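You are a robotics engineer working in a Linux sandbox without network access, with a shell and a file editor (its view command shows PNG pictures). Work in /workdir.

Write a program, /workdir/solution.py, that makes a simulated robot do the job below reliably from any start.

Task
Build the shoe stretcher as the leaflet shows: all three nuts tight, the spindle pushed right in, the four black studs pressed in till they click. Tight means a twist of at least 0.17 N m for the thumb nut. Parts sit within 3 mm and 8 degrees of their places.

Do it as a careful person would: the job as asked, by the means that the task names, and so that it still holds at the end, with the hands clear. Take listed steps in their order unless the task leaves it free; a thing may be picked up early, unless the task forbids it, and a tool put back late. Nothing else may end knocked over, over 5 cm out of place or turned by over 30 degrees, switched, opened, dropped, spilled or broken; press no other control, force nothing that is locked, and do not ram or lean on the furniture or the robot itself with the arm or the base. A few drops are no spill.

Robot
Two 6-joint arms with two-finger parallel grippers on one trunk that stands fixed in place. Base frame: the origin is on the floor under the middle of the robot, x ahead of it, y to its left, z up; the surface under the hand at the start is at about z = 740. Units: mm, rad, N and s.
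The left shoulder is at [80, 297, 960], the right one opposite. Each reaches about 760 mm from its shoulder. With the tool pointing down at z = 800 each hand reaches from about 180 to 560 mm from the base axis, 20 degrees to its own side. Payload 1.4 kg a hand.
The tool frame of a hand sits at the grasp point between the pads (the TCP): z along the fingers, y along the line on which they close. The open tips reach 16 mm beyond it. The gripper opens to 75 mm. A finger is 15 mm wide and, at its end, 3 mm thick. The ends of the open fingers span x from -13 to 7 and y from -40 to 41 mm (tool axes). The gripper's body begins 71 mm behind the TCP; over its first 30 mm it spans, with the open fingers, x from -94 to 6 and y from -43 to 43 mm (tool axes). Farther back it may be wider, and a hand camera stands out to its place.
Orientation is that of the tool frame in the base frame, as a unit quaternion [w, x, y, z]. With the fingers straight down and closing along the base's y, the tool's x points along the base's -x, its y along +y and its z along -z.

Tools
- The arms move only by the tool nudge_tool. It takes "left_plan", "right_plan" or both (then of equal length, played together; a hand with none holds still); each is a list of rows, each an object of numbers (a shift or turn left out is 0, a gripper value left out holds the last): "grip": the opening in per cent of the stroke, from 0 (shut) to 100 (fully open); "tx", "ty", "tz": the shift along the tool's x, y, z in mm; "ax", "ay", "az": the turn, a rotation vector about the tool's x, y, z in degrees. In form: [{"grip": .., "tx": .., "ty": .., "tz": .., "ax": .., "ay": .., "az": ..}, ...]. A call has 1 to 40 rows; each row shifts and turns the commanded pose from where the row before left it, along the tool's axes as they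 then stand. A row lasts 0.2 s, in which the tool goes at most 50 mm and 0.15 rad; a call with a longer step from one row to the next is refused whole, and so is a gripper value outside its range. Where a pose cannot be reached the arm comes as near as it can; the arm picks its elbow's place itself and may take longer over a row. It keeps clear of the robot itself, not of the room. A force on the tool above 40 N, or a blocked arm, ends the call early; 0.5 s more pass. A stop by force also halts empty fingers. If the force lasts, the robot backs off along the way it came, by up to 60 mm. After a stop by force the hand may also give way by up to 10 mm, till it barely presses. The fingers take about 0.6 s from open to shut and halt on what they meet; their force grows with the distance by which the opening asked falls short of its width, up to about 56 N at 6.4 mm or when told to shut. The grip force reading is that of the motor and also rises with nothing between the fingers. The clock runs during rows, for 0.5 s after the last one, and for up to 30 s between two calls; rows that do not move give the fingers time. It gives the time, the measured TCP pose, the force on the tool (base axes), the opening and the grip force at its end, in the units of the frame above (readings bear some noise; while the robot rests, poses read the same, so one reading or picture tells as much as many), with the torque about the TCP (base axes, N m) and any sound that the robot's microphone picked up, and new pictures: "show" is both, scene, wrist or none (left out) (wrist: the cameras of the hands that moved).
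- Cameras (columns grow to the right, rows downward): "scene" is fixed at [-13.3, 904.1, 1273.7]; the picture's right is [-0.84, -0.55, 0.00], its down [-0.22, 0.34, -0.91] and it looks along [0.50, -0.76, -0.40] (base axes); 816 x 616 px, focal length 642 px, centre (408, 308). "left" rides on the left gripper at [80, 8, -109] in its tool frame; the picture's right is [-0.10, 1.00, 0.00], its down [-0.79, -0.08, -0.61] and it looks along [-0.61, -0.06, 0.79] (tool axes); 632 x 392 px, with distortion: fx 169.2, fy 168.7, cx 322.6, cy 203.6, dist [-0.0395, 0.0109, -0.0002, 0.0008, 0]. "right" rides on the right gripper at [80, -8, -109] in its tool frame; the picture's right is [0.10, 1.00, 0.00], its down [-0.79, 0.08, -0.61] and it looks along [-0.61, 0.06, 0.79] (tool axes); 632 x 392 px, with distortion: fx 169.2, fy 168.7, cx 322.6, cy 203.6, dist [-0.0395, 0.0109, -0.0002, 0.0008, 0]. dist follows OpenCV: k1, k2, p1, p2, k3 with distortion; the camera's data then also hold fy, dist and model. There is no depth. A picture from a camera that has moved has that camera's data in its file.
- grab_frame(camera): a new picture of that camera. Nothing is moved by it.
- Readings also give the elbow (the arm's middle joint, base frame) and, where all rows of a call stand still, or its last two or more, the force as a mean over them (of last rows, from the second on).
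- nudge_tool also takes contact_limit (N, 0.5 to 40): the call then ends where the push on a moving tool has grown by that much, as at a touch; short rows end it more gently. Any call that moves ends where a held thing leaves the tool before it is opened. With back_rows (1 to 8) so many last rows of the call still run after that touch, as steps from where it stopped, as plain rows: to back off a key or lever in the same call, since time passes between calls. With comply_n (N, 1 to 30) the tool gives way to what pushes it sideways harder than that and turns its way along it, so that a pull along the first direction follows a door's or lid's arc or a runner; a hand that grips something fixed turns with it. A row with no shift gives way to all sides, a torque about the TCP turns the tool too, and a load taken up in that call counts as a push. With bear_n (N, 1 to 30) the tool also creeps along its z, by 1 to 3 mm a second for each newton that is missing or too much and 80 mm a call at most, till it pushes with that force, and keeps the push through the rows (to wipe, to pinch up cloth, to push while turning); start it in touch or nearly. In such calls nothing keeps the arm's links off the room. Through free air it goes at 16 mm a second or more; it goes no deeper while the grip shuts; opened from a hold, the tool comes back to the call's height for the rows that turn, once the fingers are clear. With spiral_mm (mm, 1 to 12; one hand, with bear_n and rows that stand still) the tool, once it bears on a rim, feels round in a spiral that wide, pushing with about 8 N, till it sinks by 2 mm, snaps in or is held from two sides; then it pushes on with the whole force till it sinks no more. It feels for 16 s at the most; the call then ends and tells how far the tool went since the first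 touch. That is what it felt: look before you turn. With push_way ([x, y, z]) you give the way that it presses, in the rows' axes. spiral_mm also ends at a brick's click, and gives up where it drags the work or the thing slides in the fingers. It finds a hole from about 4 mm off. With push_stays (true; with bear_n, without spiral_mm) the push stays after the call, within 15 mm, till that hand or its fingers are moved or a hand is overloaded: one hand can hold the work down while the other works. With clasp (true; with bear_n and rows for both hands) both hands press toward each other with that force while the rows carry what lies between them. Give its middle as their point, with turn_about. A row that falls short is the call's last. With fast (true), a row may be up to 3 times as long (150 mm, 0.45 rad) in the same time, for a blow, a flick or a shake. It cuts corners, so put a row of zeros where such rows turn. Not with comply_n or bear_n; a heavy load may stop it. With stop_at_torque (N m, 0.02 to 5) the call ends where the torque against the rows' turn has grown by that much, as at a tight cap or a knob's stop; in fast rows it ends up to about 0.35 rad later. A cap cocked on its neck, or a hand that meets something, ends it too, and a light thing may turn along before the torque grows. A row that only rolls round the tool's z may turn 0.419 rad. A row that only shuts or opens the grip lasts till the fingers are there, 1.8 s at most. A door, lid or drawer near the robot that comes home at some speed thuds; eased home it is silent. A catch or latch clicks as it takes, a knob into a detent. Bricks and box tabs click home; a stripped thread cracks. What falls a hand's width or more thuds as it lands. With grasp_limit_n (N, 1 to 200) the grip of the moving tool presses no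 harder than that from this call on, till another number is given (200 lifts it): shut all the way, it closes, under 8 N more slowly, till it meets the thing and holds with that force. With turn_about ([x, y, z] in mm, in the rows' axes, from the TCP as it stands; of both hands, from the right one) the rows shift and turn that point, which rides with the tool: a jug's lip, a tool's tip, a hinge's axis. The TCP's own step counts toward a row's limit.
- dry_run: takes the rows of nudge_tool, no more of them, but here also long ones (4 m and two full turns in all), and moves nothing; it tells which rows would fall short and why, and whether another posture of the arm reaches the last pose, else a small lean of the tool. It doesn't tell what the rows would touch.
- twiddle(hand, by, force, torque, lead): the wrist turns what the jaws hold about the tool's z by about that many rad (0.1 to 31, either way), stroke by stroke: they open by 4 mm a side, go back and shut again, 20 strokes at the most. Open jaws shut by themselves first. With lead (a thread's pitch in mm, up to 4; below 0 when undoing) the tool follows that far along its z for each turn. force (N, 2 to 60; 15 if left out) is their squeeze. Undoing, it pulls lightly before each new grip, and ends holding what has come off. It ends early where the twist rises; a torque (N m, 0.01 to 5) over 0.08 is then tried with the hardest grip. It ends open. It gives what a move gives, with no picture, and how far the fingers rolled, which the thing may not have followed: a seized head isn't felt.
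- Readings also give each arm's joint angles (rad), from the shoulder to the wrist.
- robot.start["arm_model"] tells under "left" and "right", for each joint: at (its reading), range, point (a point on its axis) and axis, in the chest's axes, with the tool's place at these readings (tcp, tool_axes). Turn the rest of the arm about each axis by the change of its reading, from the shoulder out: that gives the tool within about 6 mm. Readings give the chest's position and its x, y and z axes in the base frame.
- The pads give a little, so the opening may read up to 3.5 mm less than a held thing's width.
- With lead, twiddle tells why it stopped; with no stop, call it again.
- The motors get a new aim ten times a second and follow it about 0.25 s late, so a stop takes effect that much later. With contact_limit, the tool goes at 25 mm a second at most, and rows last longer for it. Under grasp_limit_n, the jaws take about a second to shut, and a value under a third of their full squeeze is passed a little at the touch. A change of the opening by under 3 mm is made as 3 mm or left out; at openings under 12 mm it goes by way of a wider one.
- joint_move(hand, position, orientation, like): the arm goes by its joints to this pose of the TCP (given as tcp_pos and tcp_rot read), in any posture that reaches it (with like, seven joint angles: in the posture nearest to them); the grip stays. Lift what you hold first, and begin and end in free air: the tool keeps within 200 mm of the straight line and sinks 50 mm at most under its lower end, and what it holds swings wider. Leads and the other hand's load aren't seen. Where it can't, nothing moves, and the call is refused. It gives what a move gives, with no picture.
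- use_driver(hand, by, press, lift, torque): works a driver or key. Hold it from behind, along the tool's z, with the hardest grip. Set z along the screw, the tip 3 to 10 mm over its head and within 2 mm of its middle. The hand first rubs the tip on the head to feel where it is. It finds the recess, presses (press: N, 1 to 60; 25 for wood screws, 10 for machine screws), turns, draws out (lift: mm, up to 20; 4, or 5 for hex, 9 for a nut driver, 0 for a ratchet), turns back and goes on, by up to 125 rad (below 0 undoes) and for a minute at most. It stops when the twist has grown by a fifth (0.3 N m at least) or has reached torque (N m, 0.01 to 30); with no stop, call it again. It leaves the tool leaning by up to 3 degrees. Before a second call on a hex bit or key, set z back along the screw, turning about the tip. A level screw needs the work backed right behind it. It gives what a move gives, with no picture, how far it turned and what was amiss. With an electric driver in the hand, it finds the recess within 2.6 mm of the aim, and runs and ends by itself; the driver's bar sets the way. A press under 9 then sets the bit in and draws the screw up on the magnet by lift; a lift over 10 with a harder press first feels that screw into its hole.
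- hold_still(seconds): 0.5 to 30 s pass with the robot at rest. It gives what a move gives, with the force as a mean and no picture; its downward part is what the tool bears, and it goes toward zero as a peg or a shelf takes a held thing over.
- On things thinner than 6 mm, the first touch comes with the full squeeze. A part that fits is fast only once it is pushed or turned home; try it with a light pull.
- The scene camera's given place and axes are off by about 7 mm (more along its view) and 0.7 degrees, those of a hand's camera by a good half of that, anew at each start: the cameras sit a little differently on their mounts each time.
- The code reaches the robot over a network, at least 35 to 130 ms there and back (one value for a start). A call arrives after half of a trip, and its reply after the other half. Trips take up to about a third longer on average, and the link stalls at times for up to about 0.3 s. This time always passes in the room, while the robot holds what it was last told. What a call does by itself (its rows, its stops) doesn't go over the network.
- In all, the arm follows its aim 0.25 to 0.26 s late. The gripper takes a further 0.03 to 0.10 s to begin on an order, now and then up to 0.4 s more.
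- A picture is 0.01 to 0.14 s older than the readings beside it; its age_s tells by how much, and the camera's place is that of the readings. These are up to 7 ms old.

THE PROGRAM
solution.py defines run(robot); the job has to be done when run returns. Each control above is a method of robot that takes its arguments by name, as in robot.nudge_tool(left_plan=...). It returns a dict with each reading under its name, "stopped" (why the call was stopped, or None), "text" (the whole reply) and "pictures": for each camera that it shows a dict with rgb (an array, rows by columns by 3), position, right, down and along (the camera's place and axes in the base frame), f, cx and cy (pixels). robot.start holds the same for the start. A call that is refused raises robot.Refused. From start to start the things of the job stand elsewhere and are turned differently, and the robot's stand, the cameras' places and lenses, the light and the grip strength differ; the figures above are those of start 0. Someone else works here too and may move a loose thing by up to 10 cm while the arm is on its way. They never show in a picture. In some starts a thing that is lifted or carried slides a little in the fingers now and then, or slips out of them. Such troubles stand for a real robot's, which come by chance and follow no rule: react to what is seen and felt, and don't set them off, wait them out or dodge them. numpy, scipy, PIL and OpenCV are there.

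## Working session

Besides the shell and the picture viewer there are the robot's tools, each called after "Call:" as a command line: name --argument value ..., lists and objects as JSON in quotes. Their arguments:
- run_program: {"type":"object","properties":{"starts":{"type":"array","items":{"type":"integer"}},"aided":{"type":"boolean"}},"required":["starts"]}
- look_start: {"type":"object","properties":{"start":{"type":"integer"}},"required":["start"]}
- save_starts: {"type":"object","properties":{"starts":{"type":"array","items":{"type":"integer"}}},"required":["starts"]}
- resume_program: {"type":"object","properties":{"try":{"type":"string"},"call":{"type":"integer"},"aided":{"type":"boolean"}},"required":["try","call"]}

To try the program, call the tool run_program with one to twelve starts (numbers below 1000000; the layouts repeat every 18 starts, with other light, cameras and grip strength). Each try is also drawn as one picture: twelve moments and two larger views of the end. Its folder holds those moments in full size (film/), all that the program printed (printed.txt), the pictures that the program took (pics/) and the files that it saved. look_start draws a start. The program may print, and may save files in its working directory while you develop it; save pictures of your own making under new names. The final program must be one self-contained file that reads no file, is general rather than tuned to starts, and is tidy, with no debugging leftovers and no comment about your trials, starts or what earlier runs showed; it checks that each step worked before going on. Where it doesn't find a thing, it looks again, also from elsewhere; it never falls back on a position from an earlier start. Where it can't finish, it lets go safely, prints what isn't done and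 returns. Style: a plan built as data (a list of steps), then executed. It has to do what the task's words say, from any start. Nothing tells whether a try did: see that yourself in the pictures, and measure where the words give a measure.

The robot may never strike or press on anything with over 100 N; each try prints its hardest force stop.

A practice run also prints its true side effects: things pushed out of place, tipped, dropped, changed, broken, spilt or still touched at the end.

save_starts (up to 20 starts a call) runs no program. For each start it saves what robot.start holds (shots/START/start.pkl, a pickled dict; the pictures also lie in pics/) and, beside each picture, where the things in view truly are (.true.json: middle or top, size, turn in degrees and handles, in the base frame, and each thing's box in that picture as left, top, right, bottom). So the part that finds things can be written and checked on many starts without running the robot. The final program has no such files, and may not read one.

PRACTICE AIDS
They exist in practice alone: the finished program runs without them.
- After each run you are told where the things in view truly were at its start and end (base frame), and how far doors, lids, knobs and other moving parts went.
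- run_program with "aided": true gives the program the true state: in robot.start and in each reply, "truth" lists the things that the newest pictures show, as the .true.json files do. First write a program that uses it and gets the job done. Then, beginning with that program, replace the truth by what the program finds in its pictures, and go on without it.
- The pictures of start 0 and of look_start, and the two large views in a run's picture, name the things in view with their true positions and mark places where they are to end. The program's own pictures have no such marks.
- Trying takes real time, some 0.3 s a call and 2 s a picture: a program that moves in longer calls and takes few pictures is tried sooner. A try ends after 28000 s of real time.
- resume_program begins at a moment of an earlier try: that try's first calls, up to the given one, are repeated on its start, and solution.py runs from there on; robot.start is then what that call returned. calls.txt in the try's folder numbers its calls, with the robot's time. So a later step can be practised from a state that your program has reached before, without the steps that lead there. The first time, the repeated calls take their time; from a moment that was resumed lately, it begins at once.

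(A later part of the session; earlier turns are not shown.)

View /workdir/w/a.png

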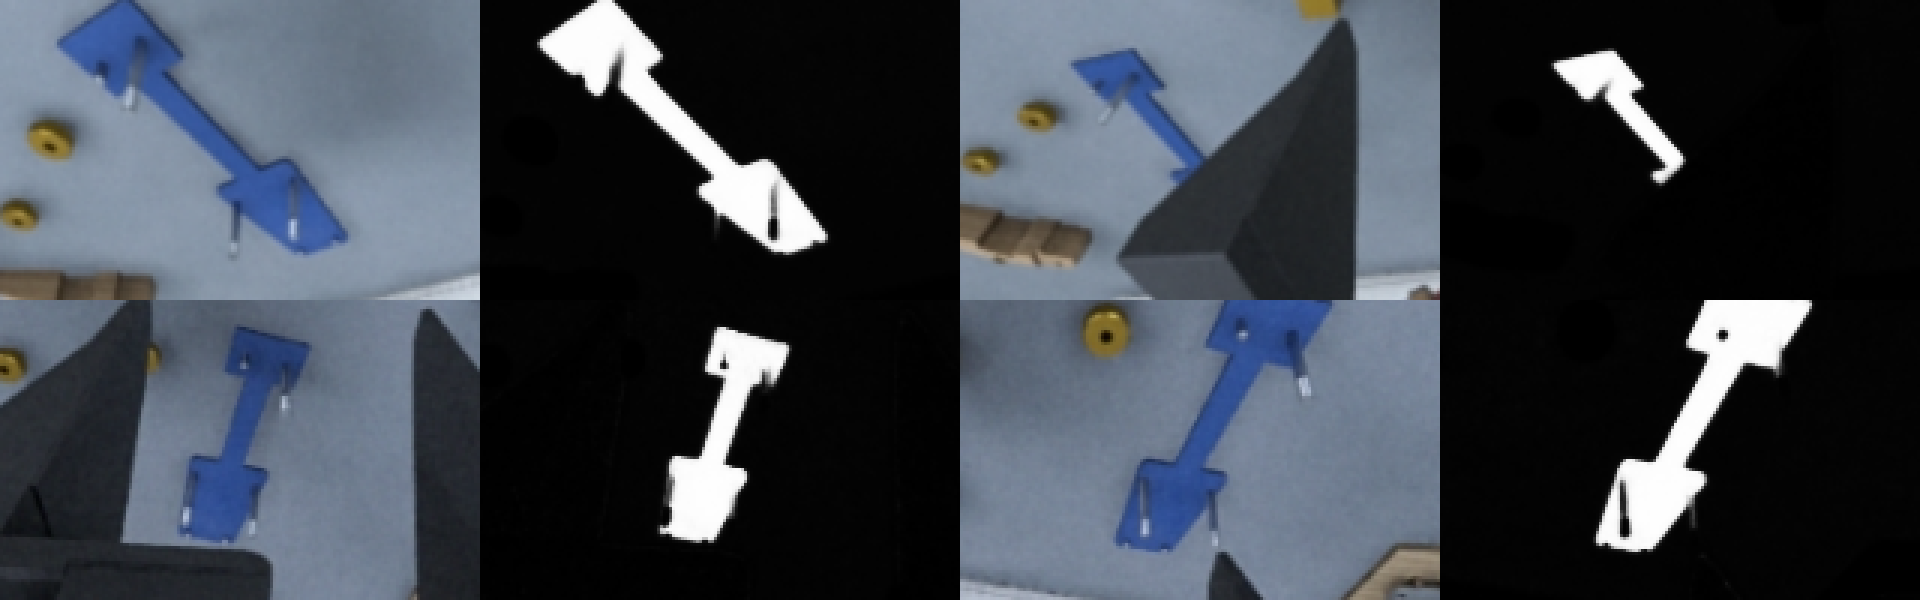

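```bash
cd /workdir; wc -l src/*.py dev/*.py; cat src/p0_head.py src/p1_shapes.py
```

```text
     6 src/build.py
   100 src/exp.py
    64 src/lab.py
    88 src/lab2.py
   107 src/p0_head.py
   236 src/p1_shapes.py
    45 src/p2_arm.py
   264 src/p3_see.py
   283 src/p4_world.py
    69 src/p5_site.py
    89 src/p7_hand.py
    12 src/surv.py
     9 dev/armerr.py
    35 dev/armerr2.py
   106 dev/ba.py
  1093 dev/core.py
     7 dev/crop.py
    45 dev/cstat.py
    16 dev/det1.py
    16 dev/det2.py
    21 dev/det3.py
     8 dev/det4.py
    15 dev/det5.py
    18 dev/det6.py
    21 dev/fitfinger.py
    19 dev/fitfinger2.py
    27 dev/fitparts.py
    14 dev/fitparts2.py
   116 dev/geo.py
    24 dev/kin0.py
    30 dev/lay.py
    87 dev/models.py
    16 dev/plot.py
    14 dev/rect.py
    17 dev/replay.py
    13 dev/t1.py
    14 dev/t2.py
    19 dev/t3.py
    29 dev/view.py
    99 dev/xlib.py
  3311 total
"""Builds the shoe stretcher.

The wrist cameras find the parts by fitting outline models to their pictures. The same fits
calibrate the arms and show how a part lies in the fingers. PLAN, at the end of the file, lists
the steps of the leaflet; each step is carried out, checked and, if need be, repeated.
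Units are mm and rad; a pose is a 4x4 matrix.
"""
import itertools
from dataclasses import dataclass

import cv2
import numpy as np
from scipy.interpolate import PchipInterpolator
from scipy.spatial import ConvexHull, HalfspaceIntersection
from scipy.spatial.transform import Rotation

TABLE = 740.0
DEG = np.pi / 180
X, Y, Z = np.eye(3)


class Trouble(Exception):
    """A step did not go as intended and has to be begun again."""


# ---------------------------------------------------------------- poses

def unit(v):
    v = np.asarray(v, float)
    return v / np.maximum(np.linalg.norm(v, axis=-1, keepdims=True), 1e-12)


def norm(v):
    return np.linalg.norm(v, axis=-1)


def pose(place=(0, 0, 0), turn=None):
    """The pose at a place, turned by a rotation vector or matrix."""
    T = np.eye(4)
    T[:3, 3] = place
    if turn is not None:
        turn = np.asarray(turn, float)
        T[:3, :3] = turn if turn.ndim == 2 else cv2.Rodrigues(turn)[0]
    return T


def shift(x=0.0, y=0.0, z=0.0):
    return pose((x, y, z))


def spin(axis, degrees, about=(0, 0, 0)):
    """A turn about an axis through a point."""
    T = pose(turn=np.asarray(axis) * degrees * DEG)
    T[:3, 3] = about - T[:3, :3] @ about
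    return T


def flat(x, y, yaw=0.0, z=TABLE):
    return pose((x, y, z), Z * yaw * DEG)


def inverse(T):
    return pose(-T[:3, :3].T @ T[:3, 3], T[:3, :3].T)


def carry(T, points):
    return np.asarray(points, float) @ T[:3, :3].T + T[:3, 3]


def turn_of(T):
    return Rotation.from_matrix(T[:3, :3]).as_rotvec()


def yaw_of(T):
    return np.arctan2(T[1, 0], T[0, 0]) / DEG


def gap_between(A, B):
    """Distance in mm and angle in degrees between two poses."""
    return norm(A[:3, 3] - B[:3, 3]), norm(turn_of(inverse(A) @ B)) / DEG


def blend(A, B, share):
    T = A @ pose(turn=turn_of(inverse(A) @ B) * share)
    T[:3, 3] = A[:3, 3] + (B[:3, 3] - A[:3, 3]) * share
    return T


def nudge(move):
    """The pose of a small move, given as (turn, shift)."""
    return pose(move[3:], move[:3])


def move_of(T):
    return np.r_[turn_of(T), T[:3, 3]]


def scatter(degrees, mm):
    """The covariance of a small move; each spread is one number or one for each axis."""
    return np.diag(np.r_[np.ones(3) * degrees * DEG, np.ones(3) * mm] ** 2)


def twist_map(T):
    """Maps a small (turn, shift) in the axes of T to one about the base origin."""
    M = np.kron(np.eye(2), T[:3, :3])
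    M[3:, :3] = np.cross(T[:3, 3], T[:3, :3].T).T
    return M


# ---------------------------------------------------------------- shapes

BLUE, WOOD, BRASS, BLACK, RED, WHITE, STEEL, BARE, HOLE = range(9)


def prism(corners, low, high):
    return [(x, y, z) for x, y in corners for z in (low, high)]


def box(x0, x1, y0, y1, low, high):
    return prism(itertools.product((x0, x1), (y0, y1)), low, high)


def lathe(profile, x=0.0, y=0.0, sides=24):
    """A round body from (radius, height) pairs."""
    angles = np.arange(sides) * 2 * np.pi / sides
    grow = np.cos(np.pi / sides) ** -0.5
    return [(x + r * grow * np.cos(a), y + r * grow * np.sin(a), z) for r, z in profile for a in angles]


def lathe_x(profile, sides=24):
    return np.array(lathe(profile, sides=sides))[:, [2, 0, 1]]


def rounded(corners, radii, steps=6):
    corners, out = np.array(corners, float), []
    for i, (p, r) in enumerate(zip(corners, radii)):
        a, b = unit(corners[i - 1] - p), unit(corners[(i + 1) % len(corners)] - p)
        half = np.arccos(a @ b) / 2
        centre = p + unit(a + b) * r / np.sin(half)
        u, v = p + a * r / np.tan(half) - centre, p + b * r / np.tan(half) - centre
        out += [centre + unit(u * (1 - t) + v * t) * r for t in np.linspace(0, 1, steps)]
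    return out


class Shape:
    """A union of convex solids with round marks on it, and sample points along its edges."""

    def __init__(self, solids, marks=(), step=1.5, crease=40, axis=None, twofold=False):
        self.axis, self.twofold = axis, twofold
        self.planes, self.corners, self.colours, rows = [], [], [], []
        for k, (points, colour) in enumerate(solids):
            hull = ConvexHull(np.array(points, float))
            self.planes.append(np.unique(hull.equations.round(5), axis=0))
            self.corners.append(hull.points[hull.vertices])
            self.colours.append(colour)
            rows += [(*row, colour, k) for row in self._edges(hull, step, crease)]
        rows = np.array(rows)
        outside = np.ones(len(rows), bool)
        for (k, planes), normal in itertools.product(enumerate(self.planes), (rows[:, 6:9], rows[:, 9:12])):
            probe = rows[:, :3] + 0.15 * normal
            outside &= (rows[:, -1] == k) | ((probe @ planes[:, :3].T + planes[:, 3]).max(1) > 0.05)
        rows = np.array([*rows[outside], *((*row, HOLE, -1) for mark in marks for row in self._mark(*mark))])
        self.points, self.tangents, self.face_a, self.face_b = np.split(rows[:, :12], 4, axis=1)
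        self.lengths, self.sharp, self.colour = rows[:, 12], rows[:, 13] > 0, rows[:, 14].astype(int)
        self.vertices = np.vstack(self.corners)
        self.middle = (self.vertices.min(0) + self.vertices.max(0)) / 2
        self.radius = norm(self.vertices - self.middle).max()
        self.balls = [(c.mean(0), norm(c - c.mean(0)).max()) for c in self.corners]
        self.probes = self.points[np.unique((self.points / 4).round(), axis=0, return_index=True)[1]]

    @staticmethod
    def _edges(hull, step, crease):
        normals = hull.equations[:, :3]
        for f, (triangle, neighbours) in enumerate(zip(hull.simplices, hull.neighbors)):
            for j, g in enumerate(neighbours):
                bend = normals[f] @ normals[g]
                if g > f and bend < 1 - 1e-7:
                    a, b = hull.points[triangle[j - 2]], hull.points[triangle[j - 1]]
                    length = norm(b - a)
                    count = max(1, round(length / step))
                    for t in (np.arange(count) + 0.5) / count:
                        yield (*(a + t * (b - a)), *((b - a) / length), *normals[f], *normals[g],
                               length / count, bend < np.cos(crease * DEG))

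    @staticmethod
    def _mark(centre, normal, radius):
        u = unit(np.cross(normal, (0.3, 0.5, 0.1)))
        count = round(2 * np.pi * radius)
        for a in np.arange(count) * 2 * np.pi / count:
            out = np.cos(a) * u + np.sin(a) * np.cross(normal, u)
            yield (*(centre + radius * out), *np.cross(normal, out), *normal, *out, 1.0, False)

    def hides(self, eye, points):
        """Which points lie behind this shape, seen from the eye."""
        far = norm(points - eye)
        rays, hidden = (points - eye) / far[:, None], np.zeros(len(points), bool)
        for planes, (centre, radius) in zip(self.planes, self.balls):
            along = rays @ (centre - eye)
            near = (centre - eye) @ (centre - eye) - along ** 2 < radius ** 2
            i = np.flatnonzero(near & (along - radius < far) & ~hidden)
            if len(i):
                slope = rays[i] @ planes[:, :3].T
                slope[np.abs(slope) < 1e-9] = 1e-9
                hit = -(planes[:, :3] @ eye + planes[:, 3] + 0.05) / slope
                enter, leave = np.where(slope < 0, hit, -1e9).max(1), np.where(slope > 0, hit, 1e9).min(1)
                hidden[i] = (enter < leave) & (enter < far[i] - 0.8) & (leave > 0)
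        return hidden

    def visible(self, eye):
        """The edge points seen from the eye, and which of them are on the silhouette."""
        to_eye = unit(eye - self.points)
        a, b = (to_eye * self.face_a).sum(1), (to_eye * self.face_b).sum(1)
        mark = self.colour == HOLE
        rim = (a * b < 0) & ~mark
        i = np.flatnonzero(rim | (self.sharp & (a > 0) & (b > 0)) | (mark & (a > 0.25)))
        i = i[~self.hides(eye, self.points[i])]
        return i, rim[i]

    def twins(self):
        """The turns that leave it as it is."""
        if self.axis is not None:
            return [spin(self.axis, angle) for angle in range(0, 360, 15)]
        return [spin(Z, angle) for angle in ((0, 180) if self.twofold else (0,))]

    def alike(self, A, B):
        """Of the poses that look the same as A, the nearest to B."""
        if self.axis is not None:
            *vector, scalar = Rotation.from_matrix(A[:3, :3].T @ B[:3, :3]).as_quat()
            return A @ spin(self.axis, 2 * np.arctan2(self.axis @ vector, scalar) / DEG)
        return min((A @ twin for twin in self.twins()), key=lambda T: gap_between(T, B)[1])

    def lying(self, up):
        """Its pose on a level surface, with its middle over the origin and this direction of its own upward."""
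        T = pose(turn=Rotation.align_vectors([Z], [unit(up)])[0].as_matrix())
        return shift(*-carry(T, self.middle)[:2], -carry(T, self.vertices)[:, 2].min()) @ T


def frame_shape():
    plate = rounded([(9.9, -30.9), (107.7, -23.9), (107.7, 23.9), (9.9, 30.9)], [6] * 4)
    pins = [(27, 24, 2.9, 50.6), (27, -24, 2.9, 50.6), (-90, 13.5, 2.9, 49.8), (-90, -13.5, 2.45, 14.9),
            (98, 16, 2.45, 8.9), (98, -16, 2.45, 8.9)]
    solids = [(box(-107.9, -73.1, -23.9, 23.9, 0, 3.5), BLUE), (box(-74, 11, -8.95, 8.95, 0, 3.5), BLUE),
              (prism(plate, 0, 3.5), BLUE)]
    return Shape(solids + [(lathe([(r, 2.5), (r, h - 0.6), (r - 0.6, h)], x, y, 16), STEEL) for x, y, r, h in pins])


TOE_HOLE = (-53.0, 2.0, 30.8)
TOE_SOCKETS = ((-8.0, 3.1, 34.9), (32.0, -5.9, 30.3))


def toe_shape(side):
    stations = (-66, -40, -10, 20, 40, 52, 60, 66)
    width = PchipInterpolator(stations, (30.2, 36.4, 39.6, 40.8, 35.3, 29.2, 21.7, 10.1))
    height = PchipInterpolator(stations, (34.9, 37.0, 35.1, 31.1, 27.6, 23.1, 17.9, 8.6))
    points, inner = [], -20.9
    for x in (-66, -53, -40, -25, -10, 5, 20, 30, 40, 46, 52, 56, 60, 63, 66):
        w, h = width(x), height(x)
        points += [(x, inner, 0), (x, inner + 0.935 * w, 0)]
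        points += [(x, inner + w * np.cos(a) ** 0.49, h * (0.07 + 0.93 * np.sin(a) ** 0.49))
                   for a in np.linspace(0, np.pi / 2, 9)]
    planes = np.unique(ConvexHull(points).equations.round(7), axis=0)
    solids = []
    for x0, x1, y0, top in ((-67, -37.3, -11.5, 30.8), (-38.3, -22.8, -17, 50), (-23.8, 6.5, -9.5, 50),
                            (5.5, 70, inner, 50)):
        cuts = [[-1, 0, 0, x0], [1, 0, 0, -x1], [0, -1, 0, y0], [0, 0, 1, -top]]
        piece = HalfspaceIntersection(np.vstack([planes, cuts]), np.array([(x0 + x1) / 2, y0 + 2, 5.0]))
        solids.append((piece.intersections * [1, side, 1], WOOD))
    solids += [(lathe([(5.5, z - 6), (5.5, z)], x, side * y), BRASS) for x, y, z in TOE_SOCKETS]
    marks = [((x, side * y, z), Z, r) for (x, y, z), r in zip((TOE_HOLE, *TOE_SOCKETS), (3.35, 2.8, 2.8))]
    return Shape(solids, marks, crease=55)


def heel_shape():
    def section(e):
        corners = [(-17.4 + e, -24.6 + e), (17.8 - e, -24.6 + e), (17.8 - e, 24.6 - e), (-17.4 + e, 24.6 - e)]
        return rounded(corners, [8.2 - e, 3 - e / 2, 3 - e / 2, 17.4 - e], 7)

    marks = [((2.1, 13.5, 33.2), Z, 3.3), ((-17.4, 0, 14.2), -X, 4.1), ((17.8, 0, 14.2), X, 4.1)]
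    return Shape([(prism(section(0), 0, 31.7) + prism(section(1.5), 0, 33.2), WOOD)], marks, crease=50)


def finger_shape(side):
    def section(z, back, inner, outer):
        return [(7, 0, z), (7, side * outer, z), (back, side * inner, z), (back, side * max(outer * 0.7, inner + 0.5), z)]

    tip = section(14.5, -6.7, 0, 2.3) + [(x, side * y, 16) for x in (5.4, -4.7) for y in (0, 1.6)]
    middle = section(-11.6, -26.3, 0, 7)
    root = section(-44.5, -63.9, 5.3, 20.7) + section(-58, -63.9, 7.5, 26)
    return Shape([(tip + middle, BLACK), (middle + root, BLACK)], crease=179)


SHAPES = {
    "frame": frame_shape(),
    "left toe": toe_shape(1),
    "right toe": toe_shape(-1),
    "heel": heel_shape(),
    "wedge": Shape([(prism([(x, s * y) for x, y in ((-13.4, 11.8), (2, 11.8), (13.1, 5.9)) for s in (1, -1)],
                           0, 39.2), BLACK)], [((-13.4, 0, 14), -X, 4.5)]),
    "bearing": Shape([(box(-10.8, 10.8, -9.8, 9.8, 0, 29.6), BRASS)],
                     [((10.8 * s, 0, 14.3), s * X, 4.5) for s in (1, -1)], twofold=True),
    "link": Shape([(box(-11.8, 11.8, -31.9, 31.9, 0, 3.6), STEEL)],
                  [((0, 24 * s, 3.6), Z, 3.55) for s in (1, -1)], twofold=True),
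    "nut": Shape([(lathe([(10.3, 4.3), (11.3, 5.3), (11.3, 12.6), (10.3, 13.6)], sides=32), BRASS),
                  (lathe([(7.2, 0), (7.2, 5.3)]), BRASS)],
                 [((0, 0, 13.6), Z, 3.1), ((0, 0, 0), -Z, 3.1)], crease=50, axis=Z),
    "stud": Shape([(lathe([(7.8, 6), (7.8, 15), (6.3, 18.5), (4.1, 19.7)]), BLACK),
                   (lathe([(2.4, 0), (2.4, 7)], sides=12), BLACK)], crease=60, axis=Z),
    "spindle": Shape([(lathe_x([(3.85, -58.4), (3.85, 117.7), (2.1, 120.2)], 16), STEEL),
                      (lathe_x([(7.9, -57.4), (8.7, -74)]), RED),
                      (lathe_x([(8.7, -74), (12.3, -95), (11.9, -113), (6.9, -119.7)]), RED)],
                     crease=70, axis=X),
    "board": Shape([(box(-119.9, 119.9, -64.8, 64.8, 0, 7.2), WOOD)], step=3),
    "rack": Shape([(box(-75, 75, -19.85, 19.85, 0, 13.3), WOOD)], step=3, twofold=True),
    "leaflet": Shape([([(x, y + back, z) for x in (-210, 210) for y, z in ((0, 0), (135, 265)) for back in (0, 60)],
                       WHITE)], step=8),
}
FINGERS = {side: finger_shape(side) for side in (1, -1)}
PALM = Shape([(box(-94, 12, -45, 45, -101, -70), BLACK), (box(-90, 12, -68, 68, -80, -58), BLACK),
              (lathe([(32, -100), (32, -260)], -44, 0, 8), BLACK)], step=10)
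CAMERA = Shape([(box(70, 112, -24, 24, -146, -96), BLACK), (box(-12, 70, -8, 8, -150, -118), BLACK)], step=10)
SIX_WAYS = (Z, X, -X, Y, -Y, -Z)
LOOKS = {
    "board": (WOOD, [Z]),
    "frame": (BLUE, [Z]),
    "rack": (WOOD, [Z]),
    "left toe": (WOOD, [Z, (0.09, 1, 0), -Y, (-0.11, 0, -1)]),
    "right toe": (WOOD, [Z, (0.09, -1, 0), Y, (-0.11, 0, -1)]),
    "heel": (WOOD, SIX_WAYS),
    "wedge": (BLACK, SIX_WAYS),
    "bearing": (BRASS, [Z, X, Y]),
    "nut": (BRASS, [Z, -Z, X, (0.79, 0, 0.61)]),
    "stud": (BLACK, [X, (0.75, 0, 0.66), -Z]),
    "spindle": (RED, [(-0.04, 0, 1)]),
    "link": (STEEL, [Z]),
}
COUNTS = {**dict.fromkeys(LOOKS, 1), "nut": 3, "stud": 4}
HOLDERS = {
    "board": [("link", flat(70.1, -16.8, 90, 18)), ("spindle", shift(-9, 44.4, 24))],
    "rack": [("stud", shift(x, 0, 8)) for x in (-54, -18, 18, 54)],
}
LADEN = {kind: Shape([(carry(T, corners), colour) for own, T in [(kind, np.eye(4)), *load]
                      for corners, colour in zip(SHAPES[own].corners, SHAPES[own].colours)], step=2, crease=70,
                     twofold=SHAPES[kind].twofold) for kind, load in HOLDERS.items()}
```

```bash
cd /workdir; cat src/p2_arm.py src/p3_see.py
```

```text
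# ---------------------------------------------------------------- arm geometry

SIDES = {"left": 1, "right": -1}
JOINT_LOW = np.array([-2.58, -1.53, 0.42, -1.53, -1.53, -2.05])
JOINT_HIGH = np.array([2.58, 2.05, 3.05, 1.53, 1.53, 2.05])
UPPER_ARM, FOREARM, WRIST = 264.0, (245.0, 60.0), 74.0
FLANGE = np.array([-44.0, 0.0, -166.3])
DOWN = spin(Y, 180)


def arm_base(side):
    return np.array([60.0, 300.0 * side, 960.0])


def arm_chain(side, q):
    """The frames of the six joints, then that of the tool."""
    links = ((arm_base(side), Z * q[0]), (X * 20, Y * q[1]), (Z * UPPER_ARM, Y * (q[2] - np.pi / 2)),
             ((FOREARM[0], 0, FOREARM[1]), Y * (q[3] - np.pi / 2)), (-Z * WRIST, X * q[4]), ((0, 0, 0), Z * q[5]),
             (FLANGE, Y * np.pi))
    return list(itertools.accumulate((pose(*link) for link in links), np.matmul))


def arm_joints(side, T):
    """The joint angles for one tool pose or a stack of them; beyond reach the elbow reads below its limit."""
    M = T[..., :3, :3] @ DOWN[:3, :3]
    wrist = T[..., :3, 3] - M @ FLANGE - arm_base(side)
    yaw = np.arctan2(wrist[..., 1], wrist[..., 0])
    c, s = np.cos(yaw)[..., None], np.sin(yaw)[..., None]
    out, across = c * M[..., 0, :] + s * M[..., 1, :], c * M[..., 1, :] - s * M[..., 0, :]
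    pitch = np.arctan2(out[..., 2], M[..., 2, 2])
    r = np.hypot(wrist[..., 0], wrist[..., 1]) - 20 + WRIST * np.sin(pitch)
    z = wrist[..., 2] + WRIST * np.cos(pitch)
    forearm = np.hypot(*FOREARM)
    bend = np.arccos(np.clip((r * r + z * z - UPPER_ARM ** 2 - forearm ** 2) / (2 * UPPER_ARM * forearm), -1, 1))
    shoulder = np.arctan2(r, z) - np.arctan2(forearm * np.sin(bend), UPPER_ARM + forearm * np.cos(bend))
    elbow = bend + np.arctan2(FOREARM[1], FOREARM[0])
    return np.stack([yaw, shoulder, elbow, pitch - shoulder - elbow + np.pi,
                     np.arcsin(np.clip(-across[..., 2], -1, 1)), np.arctan2(across[..., 0], across[..., 1])], -1)


def tool_pose(place, yaw=0.0, tilt=0.0, lean=0.0):
    """Fingers down with the camera behind them as seen along the yaw, then tilted forward and leant aside."""
    return pose(place, Z * yaw * DEG) @ spin(Y, -tilt) @ spin(X, lean) @ DOWN


# ---------------------------------------------------------------- pictures

def sample(image, pixels):
    pixels = pixels.astype(np.float32)
    return cv2.remap(image, pixels[..., 0], pixels[..., 1], cv2.INTER_LINEAR, borderMode=cv2.BORDER_REPLICATE)


def step_up(value, width):
    return 0.5 + 0.5 * np.tanh(value / width)


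@dataclass
class Outline:
    """Edge points of a shape in a picture."""
    points: np.ndarray
    pixels: np.ndarray
    normals: np.ndarray
    rim: np.ndarray
    colour: np.ndarray
    weight: np.ndarray


class View:
    """A picture with the pose of its camera."""

    def __init__(self, picture):
        self.focal = np.array([picture["f"], picture.get("fy", picture["f"])])
        self.centre = np.array([picture["cx"], picture["cy"]]) - 0.5
        self.lens = np.array(picture.get("dist", [0] * 5), float)
        self.image = cv2.GaussianBlur(np.asarray(picture["rgb"], np.float32) + 20, (0, 0), 0.5)
        self.size = np.array(self.image.shape[1::-1])
        axes = np.array([picture["right"], picture["down"], picture["along"]]).T
        self.pose = pose(picture["position"], Rotation.from_matrix(axes).as_matrix())
        self.colours, self.blurred = None, {}

    def pixels(self, seen):
        """Where points given in the camera's axes fall."""
        x = seen[..., :2] / np.maximum(seen[..., 2:], 1e-3)
        r2 = np.minimum((x * x).sum(-1, keepdims=True), 8)
        k1, k2, p1, p2 = self.lens[:4]
        skew = 2 * x[..., :1] * x[..., 1:] * [p1, p2] + (r2 + 2 * x * x) * [p2, p1]
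        return (x * (1 + k1 * r2 + k2 * r2 * r2) + skew) * self.focal + self.centre

    def project(self, points):
        return self.pixels(carry(inverse(self.pose), points))

    def inside(self, pixels, margin=3):
        return (pixels > margin).all(-1) & (pixels < self.size - 1 - margin).all(-1)

    def ground(self, pixels, height=TABLE):
        """Where the pixels' rays meet a level plane; rays that miss it end far away."""
        matrix = np.array([[self.focal[0], 0, self.centre[0]], [0, self.focal[1], self.centre[1]], [0, 0, 1]])
        x = cv2.undistortPointsIter(np.asarray(pixels, float).reshape(-1, 1, 2), matrix, self.lens,
                                    None, None, (1, 20, 0)).reshape(-1, 2)
        rays = np.c_[x, np.ones(len(x))] @ self.pose[:3, :3].T
        return self.pose[:3, 3] + rays * (height - self.pose[2, 3]) / np.minimum(rays[:, 2:], -1e-3)

    def table_tone(self, known=None):
        """The colour of the bare table, as logarithms; a known tone picks the pixels that show it."""
        grid = np.mgrid[10:self.size[0]:12, 10:self.size[1] // 2:6].reshape(2, -1).T
        tones = np.log(self.image[grid[:, 1], grid[:, 0]])
        if known is None:
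            ahead = tones[(np.abs(self.ground(grid)[:, :2] - (600, 0)) < (200, 330)).all(1)]
            ahead = ahead[ahead.mean(1) > np.median(ahead.mean(1)) - 0.25]
            known = ahead[np.argsort(ahead[:, 0] - ahead[:, 2])[len(ahead) // 4]]
        bare = (np.ptp(tones - known, axis=1) < 0.06) & (np.abs((tones - known).mean(1)) < 0.35)
        return np.median(tones[bare], 0) if bare.sum() > 100 else known

    def sort_colours(self, tone):
        """Rates every pixel for each material, by how it differs from the table's tone."""
        r, g, b = np.moveaxis(np.log(self.image) - self.table_tone(tone), 2, 0).astype(np.float32)
        warmth, flush, level = r - b, r - 2 * g + b, (r + g + b) / 3
        warm, blue = step_up(warmth - 0.24, 0.08), step_up(-warmth - 0.3, 0.14)
        red, brass = warm * step_up(flush - 0.2, 0.1), warm * step_up(-flush - 0.24, 0.08)
        black = step_up(-level - 0.38, 0.14) * step_up(0.3 - np.abs(warmth), 0.06)
        maps = {BLUE: blue, WOOD: warm - red - brass, BRASS: brass, BLACK: black, RED: red, STEEL: 1 - warm,
                WHITE: step_up(level - 0.2, 0.08) * step_up(0.08 - np.abs(warmth - 0.14), 0.02),
                BARE: step_up(0.055 - np.hypot(warmth, flush), 0.015) * step_up(0.38 - np.abs(level), 0.05)}
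        self.colours = np.stack([maps[c] for c in sorted(maps)], -1)

    def soft_colours(self, blur):
        if blur not in self.blurred:
            self.blurred[blur] = cv2.GaussianBlur(self.colours, (0, 0), blur)
        return self.blurred[blur]

    def outline(self, shape, T, screens=(), spacing=1.5):
        """The shape's edge points that no screen, a (shape, pose) pair, hides."""
        eye = self.pose[:3, 3]
        i, rim = shape.visible(carry(inverse(T), eye))
        M = inverse(self.pose) @ T
        seen = carry(M, shape.points[i])
        pixels = self.pixels(seen)
        along = (self.pixels(seen + 0.2 * shape.tangents[i] @ M[:3, :3].T) - pixels) / 0.2
        normals = unit(along[:, ::-1] * [1, -1])
        outward = shape.face_b[i] + shape.face_a[i] * (shape.colour[i] != HOLE)[:, None]
        normals *= np.sign(((self.pixels(seen + 0.2 * outward @ M[:3, :3].T) - pixels) * normals).sum(1))[:, None]
        weight = shape.lengths[i] * norm(along) / spacing
        keep = (seen[:, 2] > 15) & self.inside(pixels) & (i * 0.618034 % 1 < weight)
        points, middle = carry(T, shape.points[i]), carry(T, shape.middle) - eye
        for screen, S in screens:
            other = carry(S, screen.middle) - eye
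            cone = screen.radius / norm(other) + shape.radius / norm(middle)
            if keep.any() and (cone > 0.9 or norm(unit(other) - unit(middle)) < 1.3 * cone):
                back = inverse(S)
                keep[keep] = ~screen.hides(carry(back, eye), carry(back, points[keep]))
        return Outline(points[keep], pixels[keep], normals[keep], rim[keep], shape.colour[i[keep]],
                       np.clip(weight[keep], 1, 2))

    def share_shown(self, shape, T, screens):
        share = self.outline(shape, T, screens).rim.sum() / max(self.outline(shape, T).rim.sum(), 1)
        return share * self.inside(self.project(carry(T, shape.probes))).mean()

    def edges(self, outline, reach):
        """For each outline point, how far off the picture's nearest edge is and how strong it is."""
        steps = np.arange(-reach - 1, reach + 1.01, 0.5)
        lines = outline.pixels[:, None] + steps[:, None] * outline.normals[:, None]
        aside = outline.normals[:, None, ::-1] * [0.7, -0.7]
        profile = sum(sample(self.image, lines + k * aside) for k in (-1, 0, 1))
        change = (profile[:, 2:] - profile[:, :-2]) / profile.mean(1, keepdims=True)
        level = change.mean(2, keepdims=True)
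        slope = np.sqrt(level[..., 0] ** 2 + 1.5 * ((change - level) ** 2).sum(2))
        inner, steps = slope[:, 1:-1], steps[2:-2]
        peaks = (inner >= slope[:, 2:]) & (inner > slope[:, :-2])
        best = np.argmax(peaks * np.sqrt(inner) * np.exp(-0.5 * (steps / (0.8 * reach)) ** 2), axis=1)
        rows = np.arange(len(best))
        a, b, c = (slope[rows, best + k] for k in range(3))
        offset = steps[best] + 0.25 * (a - c) / np.minimum(a - 2 * b + c, -1e-6)
        return np.clip(offset, -reach, reach), b * peaks.any(1)

    def evidence(self, outline, reach, T):
        """Normal equations for the small move, in the axes of T, that lays the outline on the edges."""
        if len(outline.points) < 6:
            return np.zeros((6, 6)), np.zeros(6)
        offset, strength = self.edges(outline, reach)
        seen = carry(inverse(self.pose), outline.points)
        axes = (inverse(self.pose) @ T)[:3, :3].T
        slide = ((self.pixels(seen + 0.01 * axes[:, None]) - outline.pixels) * outline.normals).sum(2).T / 0.01
        rows = np.c_[np.cross(carry(inverse(T), outline.points), slide), slide]
        weight = outline.weight * np.clip((strength - 0.03) / 0.12, 0, 1) / (1 + (offset / max(reach / 3, 0.5)) ** 2) ** 2
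        weight *= np.where(outline.colour == STEEL, 1.2, 2.0) * min(1, 4 / np.sqrt(len(weight)))
        return rows.T @ (rows * weight[:, None]), rows.T @ (weight * offset)

    def agreement(self, outline):
        """From 0 to 1: how well edges and colours bear the outline out."""
        if outline.rim.sum() < 6:
            return 0.0
        offset, strength = self.edges(outline, 2)
        hit = np.clip((strength - 0.03) / 0.05, 0, 1) * np.exp(-0.5 * (offset / 0.55) ** 2)
        spots = np.rint(outline.pixels - 1.3 * outline.normals).astype(int)[outline.rim]
        filled = self.colours[spots[:, 1], spots[:, 0], outline.colour[outline.rim]].mean()
        return float(np.average(hit, weights=outline.weight * np.where(outline.rim, 1, 0.5)) * min(1, filled / 0.5))

    def search(self, outline, T, doubt, rounds=6, tries=250):
        """The pose near T that best fits the colours; doubt is a covariance of moves in the axes of T."""
        use = outline.rim & ((outline.colour != STEEL) | (outline.colour[outline.rim] == STEEL).all())
        if use.sum() < 6:
            return T
        points, normals, colour = carry(inverse(T), outline.points[use]), outline.normals[use], outline.colour[use]
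        root, M = np.linalg.cholesky(doubt + 1e-10 * np.eye(6)), inverse(self.pose) @ T
        first = np.clip(np.sqrt(np.diag(doubt)[3:].max()) * self.focal[0] / norm(M[:3, 3]), 1, 6)
        mean, width, dice = np.zeros(6), np.ones(6), np.random.default_rng(0)
        for k in range(rounds):
            blur = max(1, round(first * 0.65 ** k))
            draws = mean + dice.normal(size=(tries, 6)) * width
            moves = draws @ root.T
            moved = points @ Rotation.from_rotvec(moves[:, :3]).as_matrix().transpose(0, 2, 1) + moves[:, None, 3:]
            pixels, colours = self.pixels(carry(M, moved)), self.soft_colours(blur)
            spots = [np.clip(np.rint(pixels + s * blur * normals).astype(int), 0, self.size - 1) for s in (-1.2, 1.2)]
            within, without = (colours[p[..., 1], p[..., 0], colour] for p in spots)
            score = (within - without).mean(1) - 0.003 * (draws ** 2).sum(1)
            best = draws[np.argsort(-score)[:tries // 15]]
            mean, width = best.mean(0), 1.1 * best.std(0) + 0.1 * width
        return T @ nudge(root @ mean)

    def refine(self, shape, T, doubt, screens=(), reaches=(3, 2, 1.5)):
        """The pose near T that best fits the edges."""
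        moved = np.zeros(6)
        for reach in reaches:
            H, g = self.evidence(self.outline(shape, T, screens), reach, T)
            step = np.linalg.solve(np.eye(6) + doubt @ H, doubt @ (g + H @ moved)) - moved
            T, moved = T @ nudge(step), moved + step
        return T

    def patches(self, shape, T, leave_out=None):
        """The convex pieces of the shape's silhouette, as corner pixels."""
        seen = [carry(inverse(self.pose) @ T, corners) for corners, colour in zip(shape.corners, shape.colours)
                if colour != leave_out]
        seen = [points[points[:, 2] > 10] for points in seen]
        return [cv2.convexHull(self.pixels(points).astype(np.float32)) for points in seen if len(points) > 2]

    def cover(self, shape, T, colour, field, blob):
        """Slides a lying shape to where it covers most of a blob: gain in pixels, share filled, pose."""
        patches = self.patches(shape, T, None if colour == STEEL else STEEL)
        gain, share, step = slide(patches, field, blob)
        start, end = self.ground([blob.mean(0) - step / 2, blob.mean(0) + step / 2], carry(T, shape.middle)[2])
        return gain, share, shift(*end - start) @ T

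    def guesses(self, shape, up, colour, field, blob, height):
        """Poses on a level surface in which the shape's silhouette fits a blob, each with its gain."""
        own = [corners.mean(0) for corners, c in zip(shape.corners, shape.colours) if c == colour]
        rest = shape.lying(up)
        centre = carry(rest, own[-1] if colour == BLUE else own[0])
        spot = self.ground(blob.mean(0), height + centre[2])[0]
        upright = abs(unit(up) @ (Z if shape.axis is None else shape.axis)) > 0.99
        span = 360 if not upright else 1 if shape.axis is not None else 180 if shape.twofold else 360
        ring = [self.cover(shape, flat(*spot[:2], yaw, height) @ shift(*-centre[:2]) @ rest, colour, field, blob)
                for yaw in range(0, span, 12)]
        for k, (gain, share, T) in enumerate(ring):
            if share > 0.25 and gain >= max(ring[k - 1][0], ring[(k + 1) % len(ring)][0]):
                turned = [spin(Z, yaw, carry(T, shape.middle)) @ T for yaw in (-5, 0, 5)]
                gain, share, T = max((self.cover(shape, T, colour, field, blob) for T in turned), key=lambda c: c[0])
                if share > 0.45:
                    yield gain, T

    def best_guesses(self, kind, fallen, field, blob):
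        colour, ups = LOOKS[kind]
        found = sorted((guess for up in ups[:None if fallen else 1]
                        for guess in self.guesses(LADEN.get(kind, SHAPES[kind]), up, colour, field, blob, TABLE)),
                       key=lambda guess: -guess[0])
        return [T for gain, T in found[:12 if fallen else 5] if gain > 0.8 * found[0][0]]

    def blobs(self, colour, free, area):
        """The pixels of each patch of a colour that borders on bare table, largest first."""
        mask = cv2.morphologyEx((self.colours[..., colour] > 0.5) * free, cv2.MORPH_OPEN, np.ones((3, 3)))
        _, labels, stats, middles = cv2.connectedComponentsWithStats(mask)
        outside = cv2.dilate(mask, np.ones((5, 5))) == 0
        for k in 1 + np.argsort(-stats[1:, cv2.CC_STAT_AREA]):
            spot = self.ground(middles[k], TABLE + 12)[0]
            if stats[k, cv2.CC_STAT_AREA] >= 12 and within_reach(spot) and (not area or norm(spot - area[0]) < area[1]):
                around = outside & (cv2.dilate((labels == k).astype(np.uint8), np.ones((11, 11))) > 0)
                if self.colours[around, BARE].sum() > 0.2 * around.sum():
                    yield np.argwhere(labels == k)[:, ::-1]


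def within_reach(spot):
    return spot[0] > 170 and abs(spot[1]) < 650 and min(norm((spot - arm_base(side))[:2]) for side in (1, -1)) < 800


def paint(patches, size, origin=0.0, scale=1.0):
    mask = np.zeros(np.array(size, int)[::-1], np.uint8)
    for patch in patches:
        cv2.fillConvexPoly(mask, np.rint(np.clip((patch - origin) * scale, -5e3, 5e3) * 8).astype(np.int32), 1, shift=3)
    return mask


def slide(patches, field, blob):
    """Slides a silhouette over a blob: the best sum and mean of the field under it, and the step to there."""
    corners = np.vstack(patches or [[(0, 0)]]).reshape(-1, 2)
    low, extent = corners.min(0), np.ptp(corners, axis=0)
    if not 0.12 < extent.prod() / (np.ptp(blob, axis=0) + 1).prod() < 12 or extent.max() > 600:
        return 0, 0, np.zeros(2)
    scale = min(2.0, 36 / extent.max())
    inner = paint(patches, 2 * extent * scale + 6, low - 1.5 / scale, 2 * scale).astype(np.float32)
    inner = cv2.erode(inner, None, borderValue=0) / 2 + inner / 2
    inner = np.pad(cv2.resize(inner[:len(inner) // 2 * 2, :inner.shape[1] // 2 * 2], None, fx=0.5, fy=0.5), 1)
    template = inner - (cv2.dilate(inner, np.ones((5, 5))) - cv2.dilate(inner, None))
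    margin = 0.5 * extent + 4 / scale
    origin, size = blob.min(0) - margin, (np.ptp(blob, axis=0) + 2 * margin) * scale + 2
    window = cv2.warpAffine(field, np.c_[np.eye(2), -origin] * scale, size.astype(int).tolist())
    _, gain, _, (x, y) = cv2.minMaxLoc(cv2.matchTemplate(window, template, cv2.TM_CCORR))
    share = (window[y:y + inner.shape[0], x:x + inner.shape[1]] * inner).sum() / max(inner.sum(), 1)
    return gain / np.abs(template).sum(), share, origin + (np.array([x, y]) + 2.25) / scale - low
```

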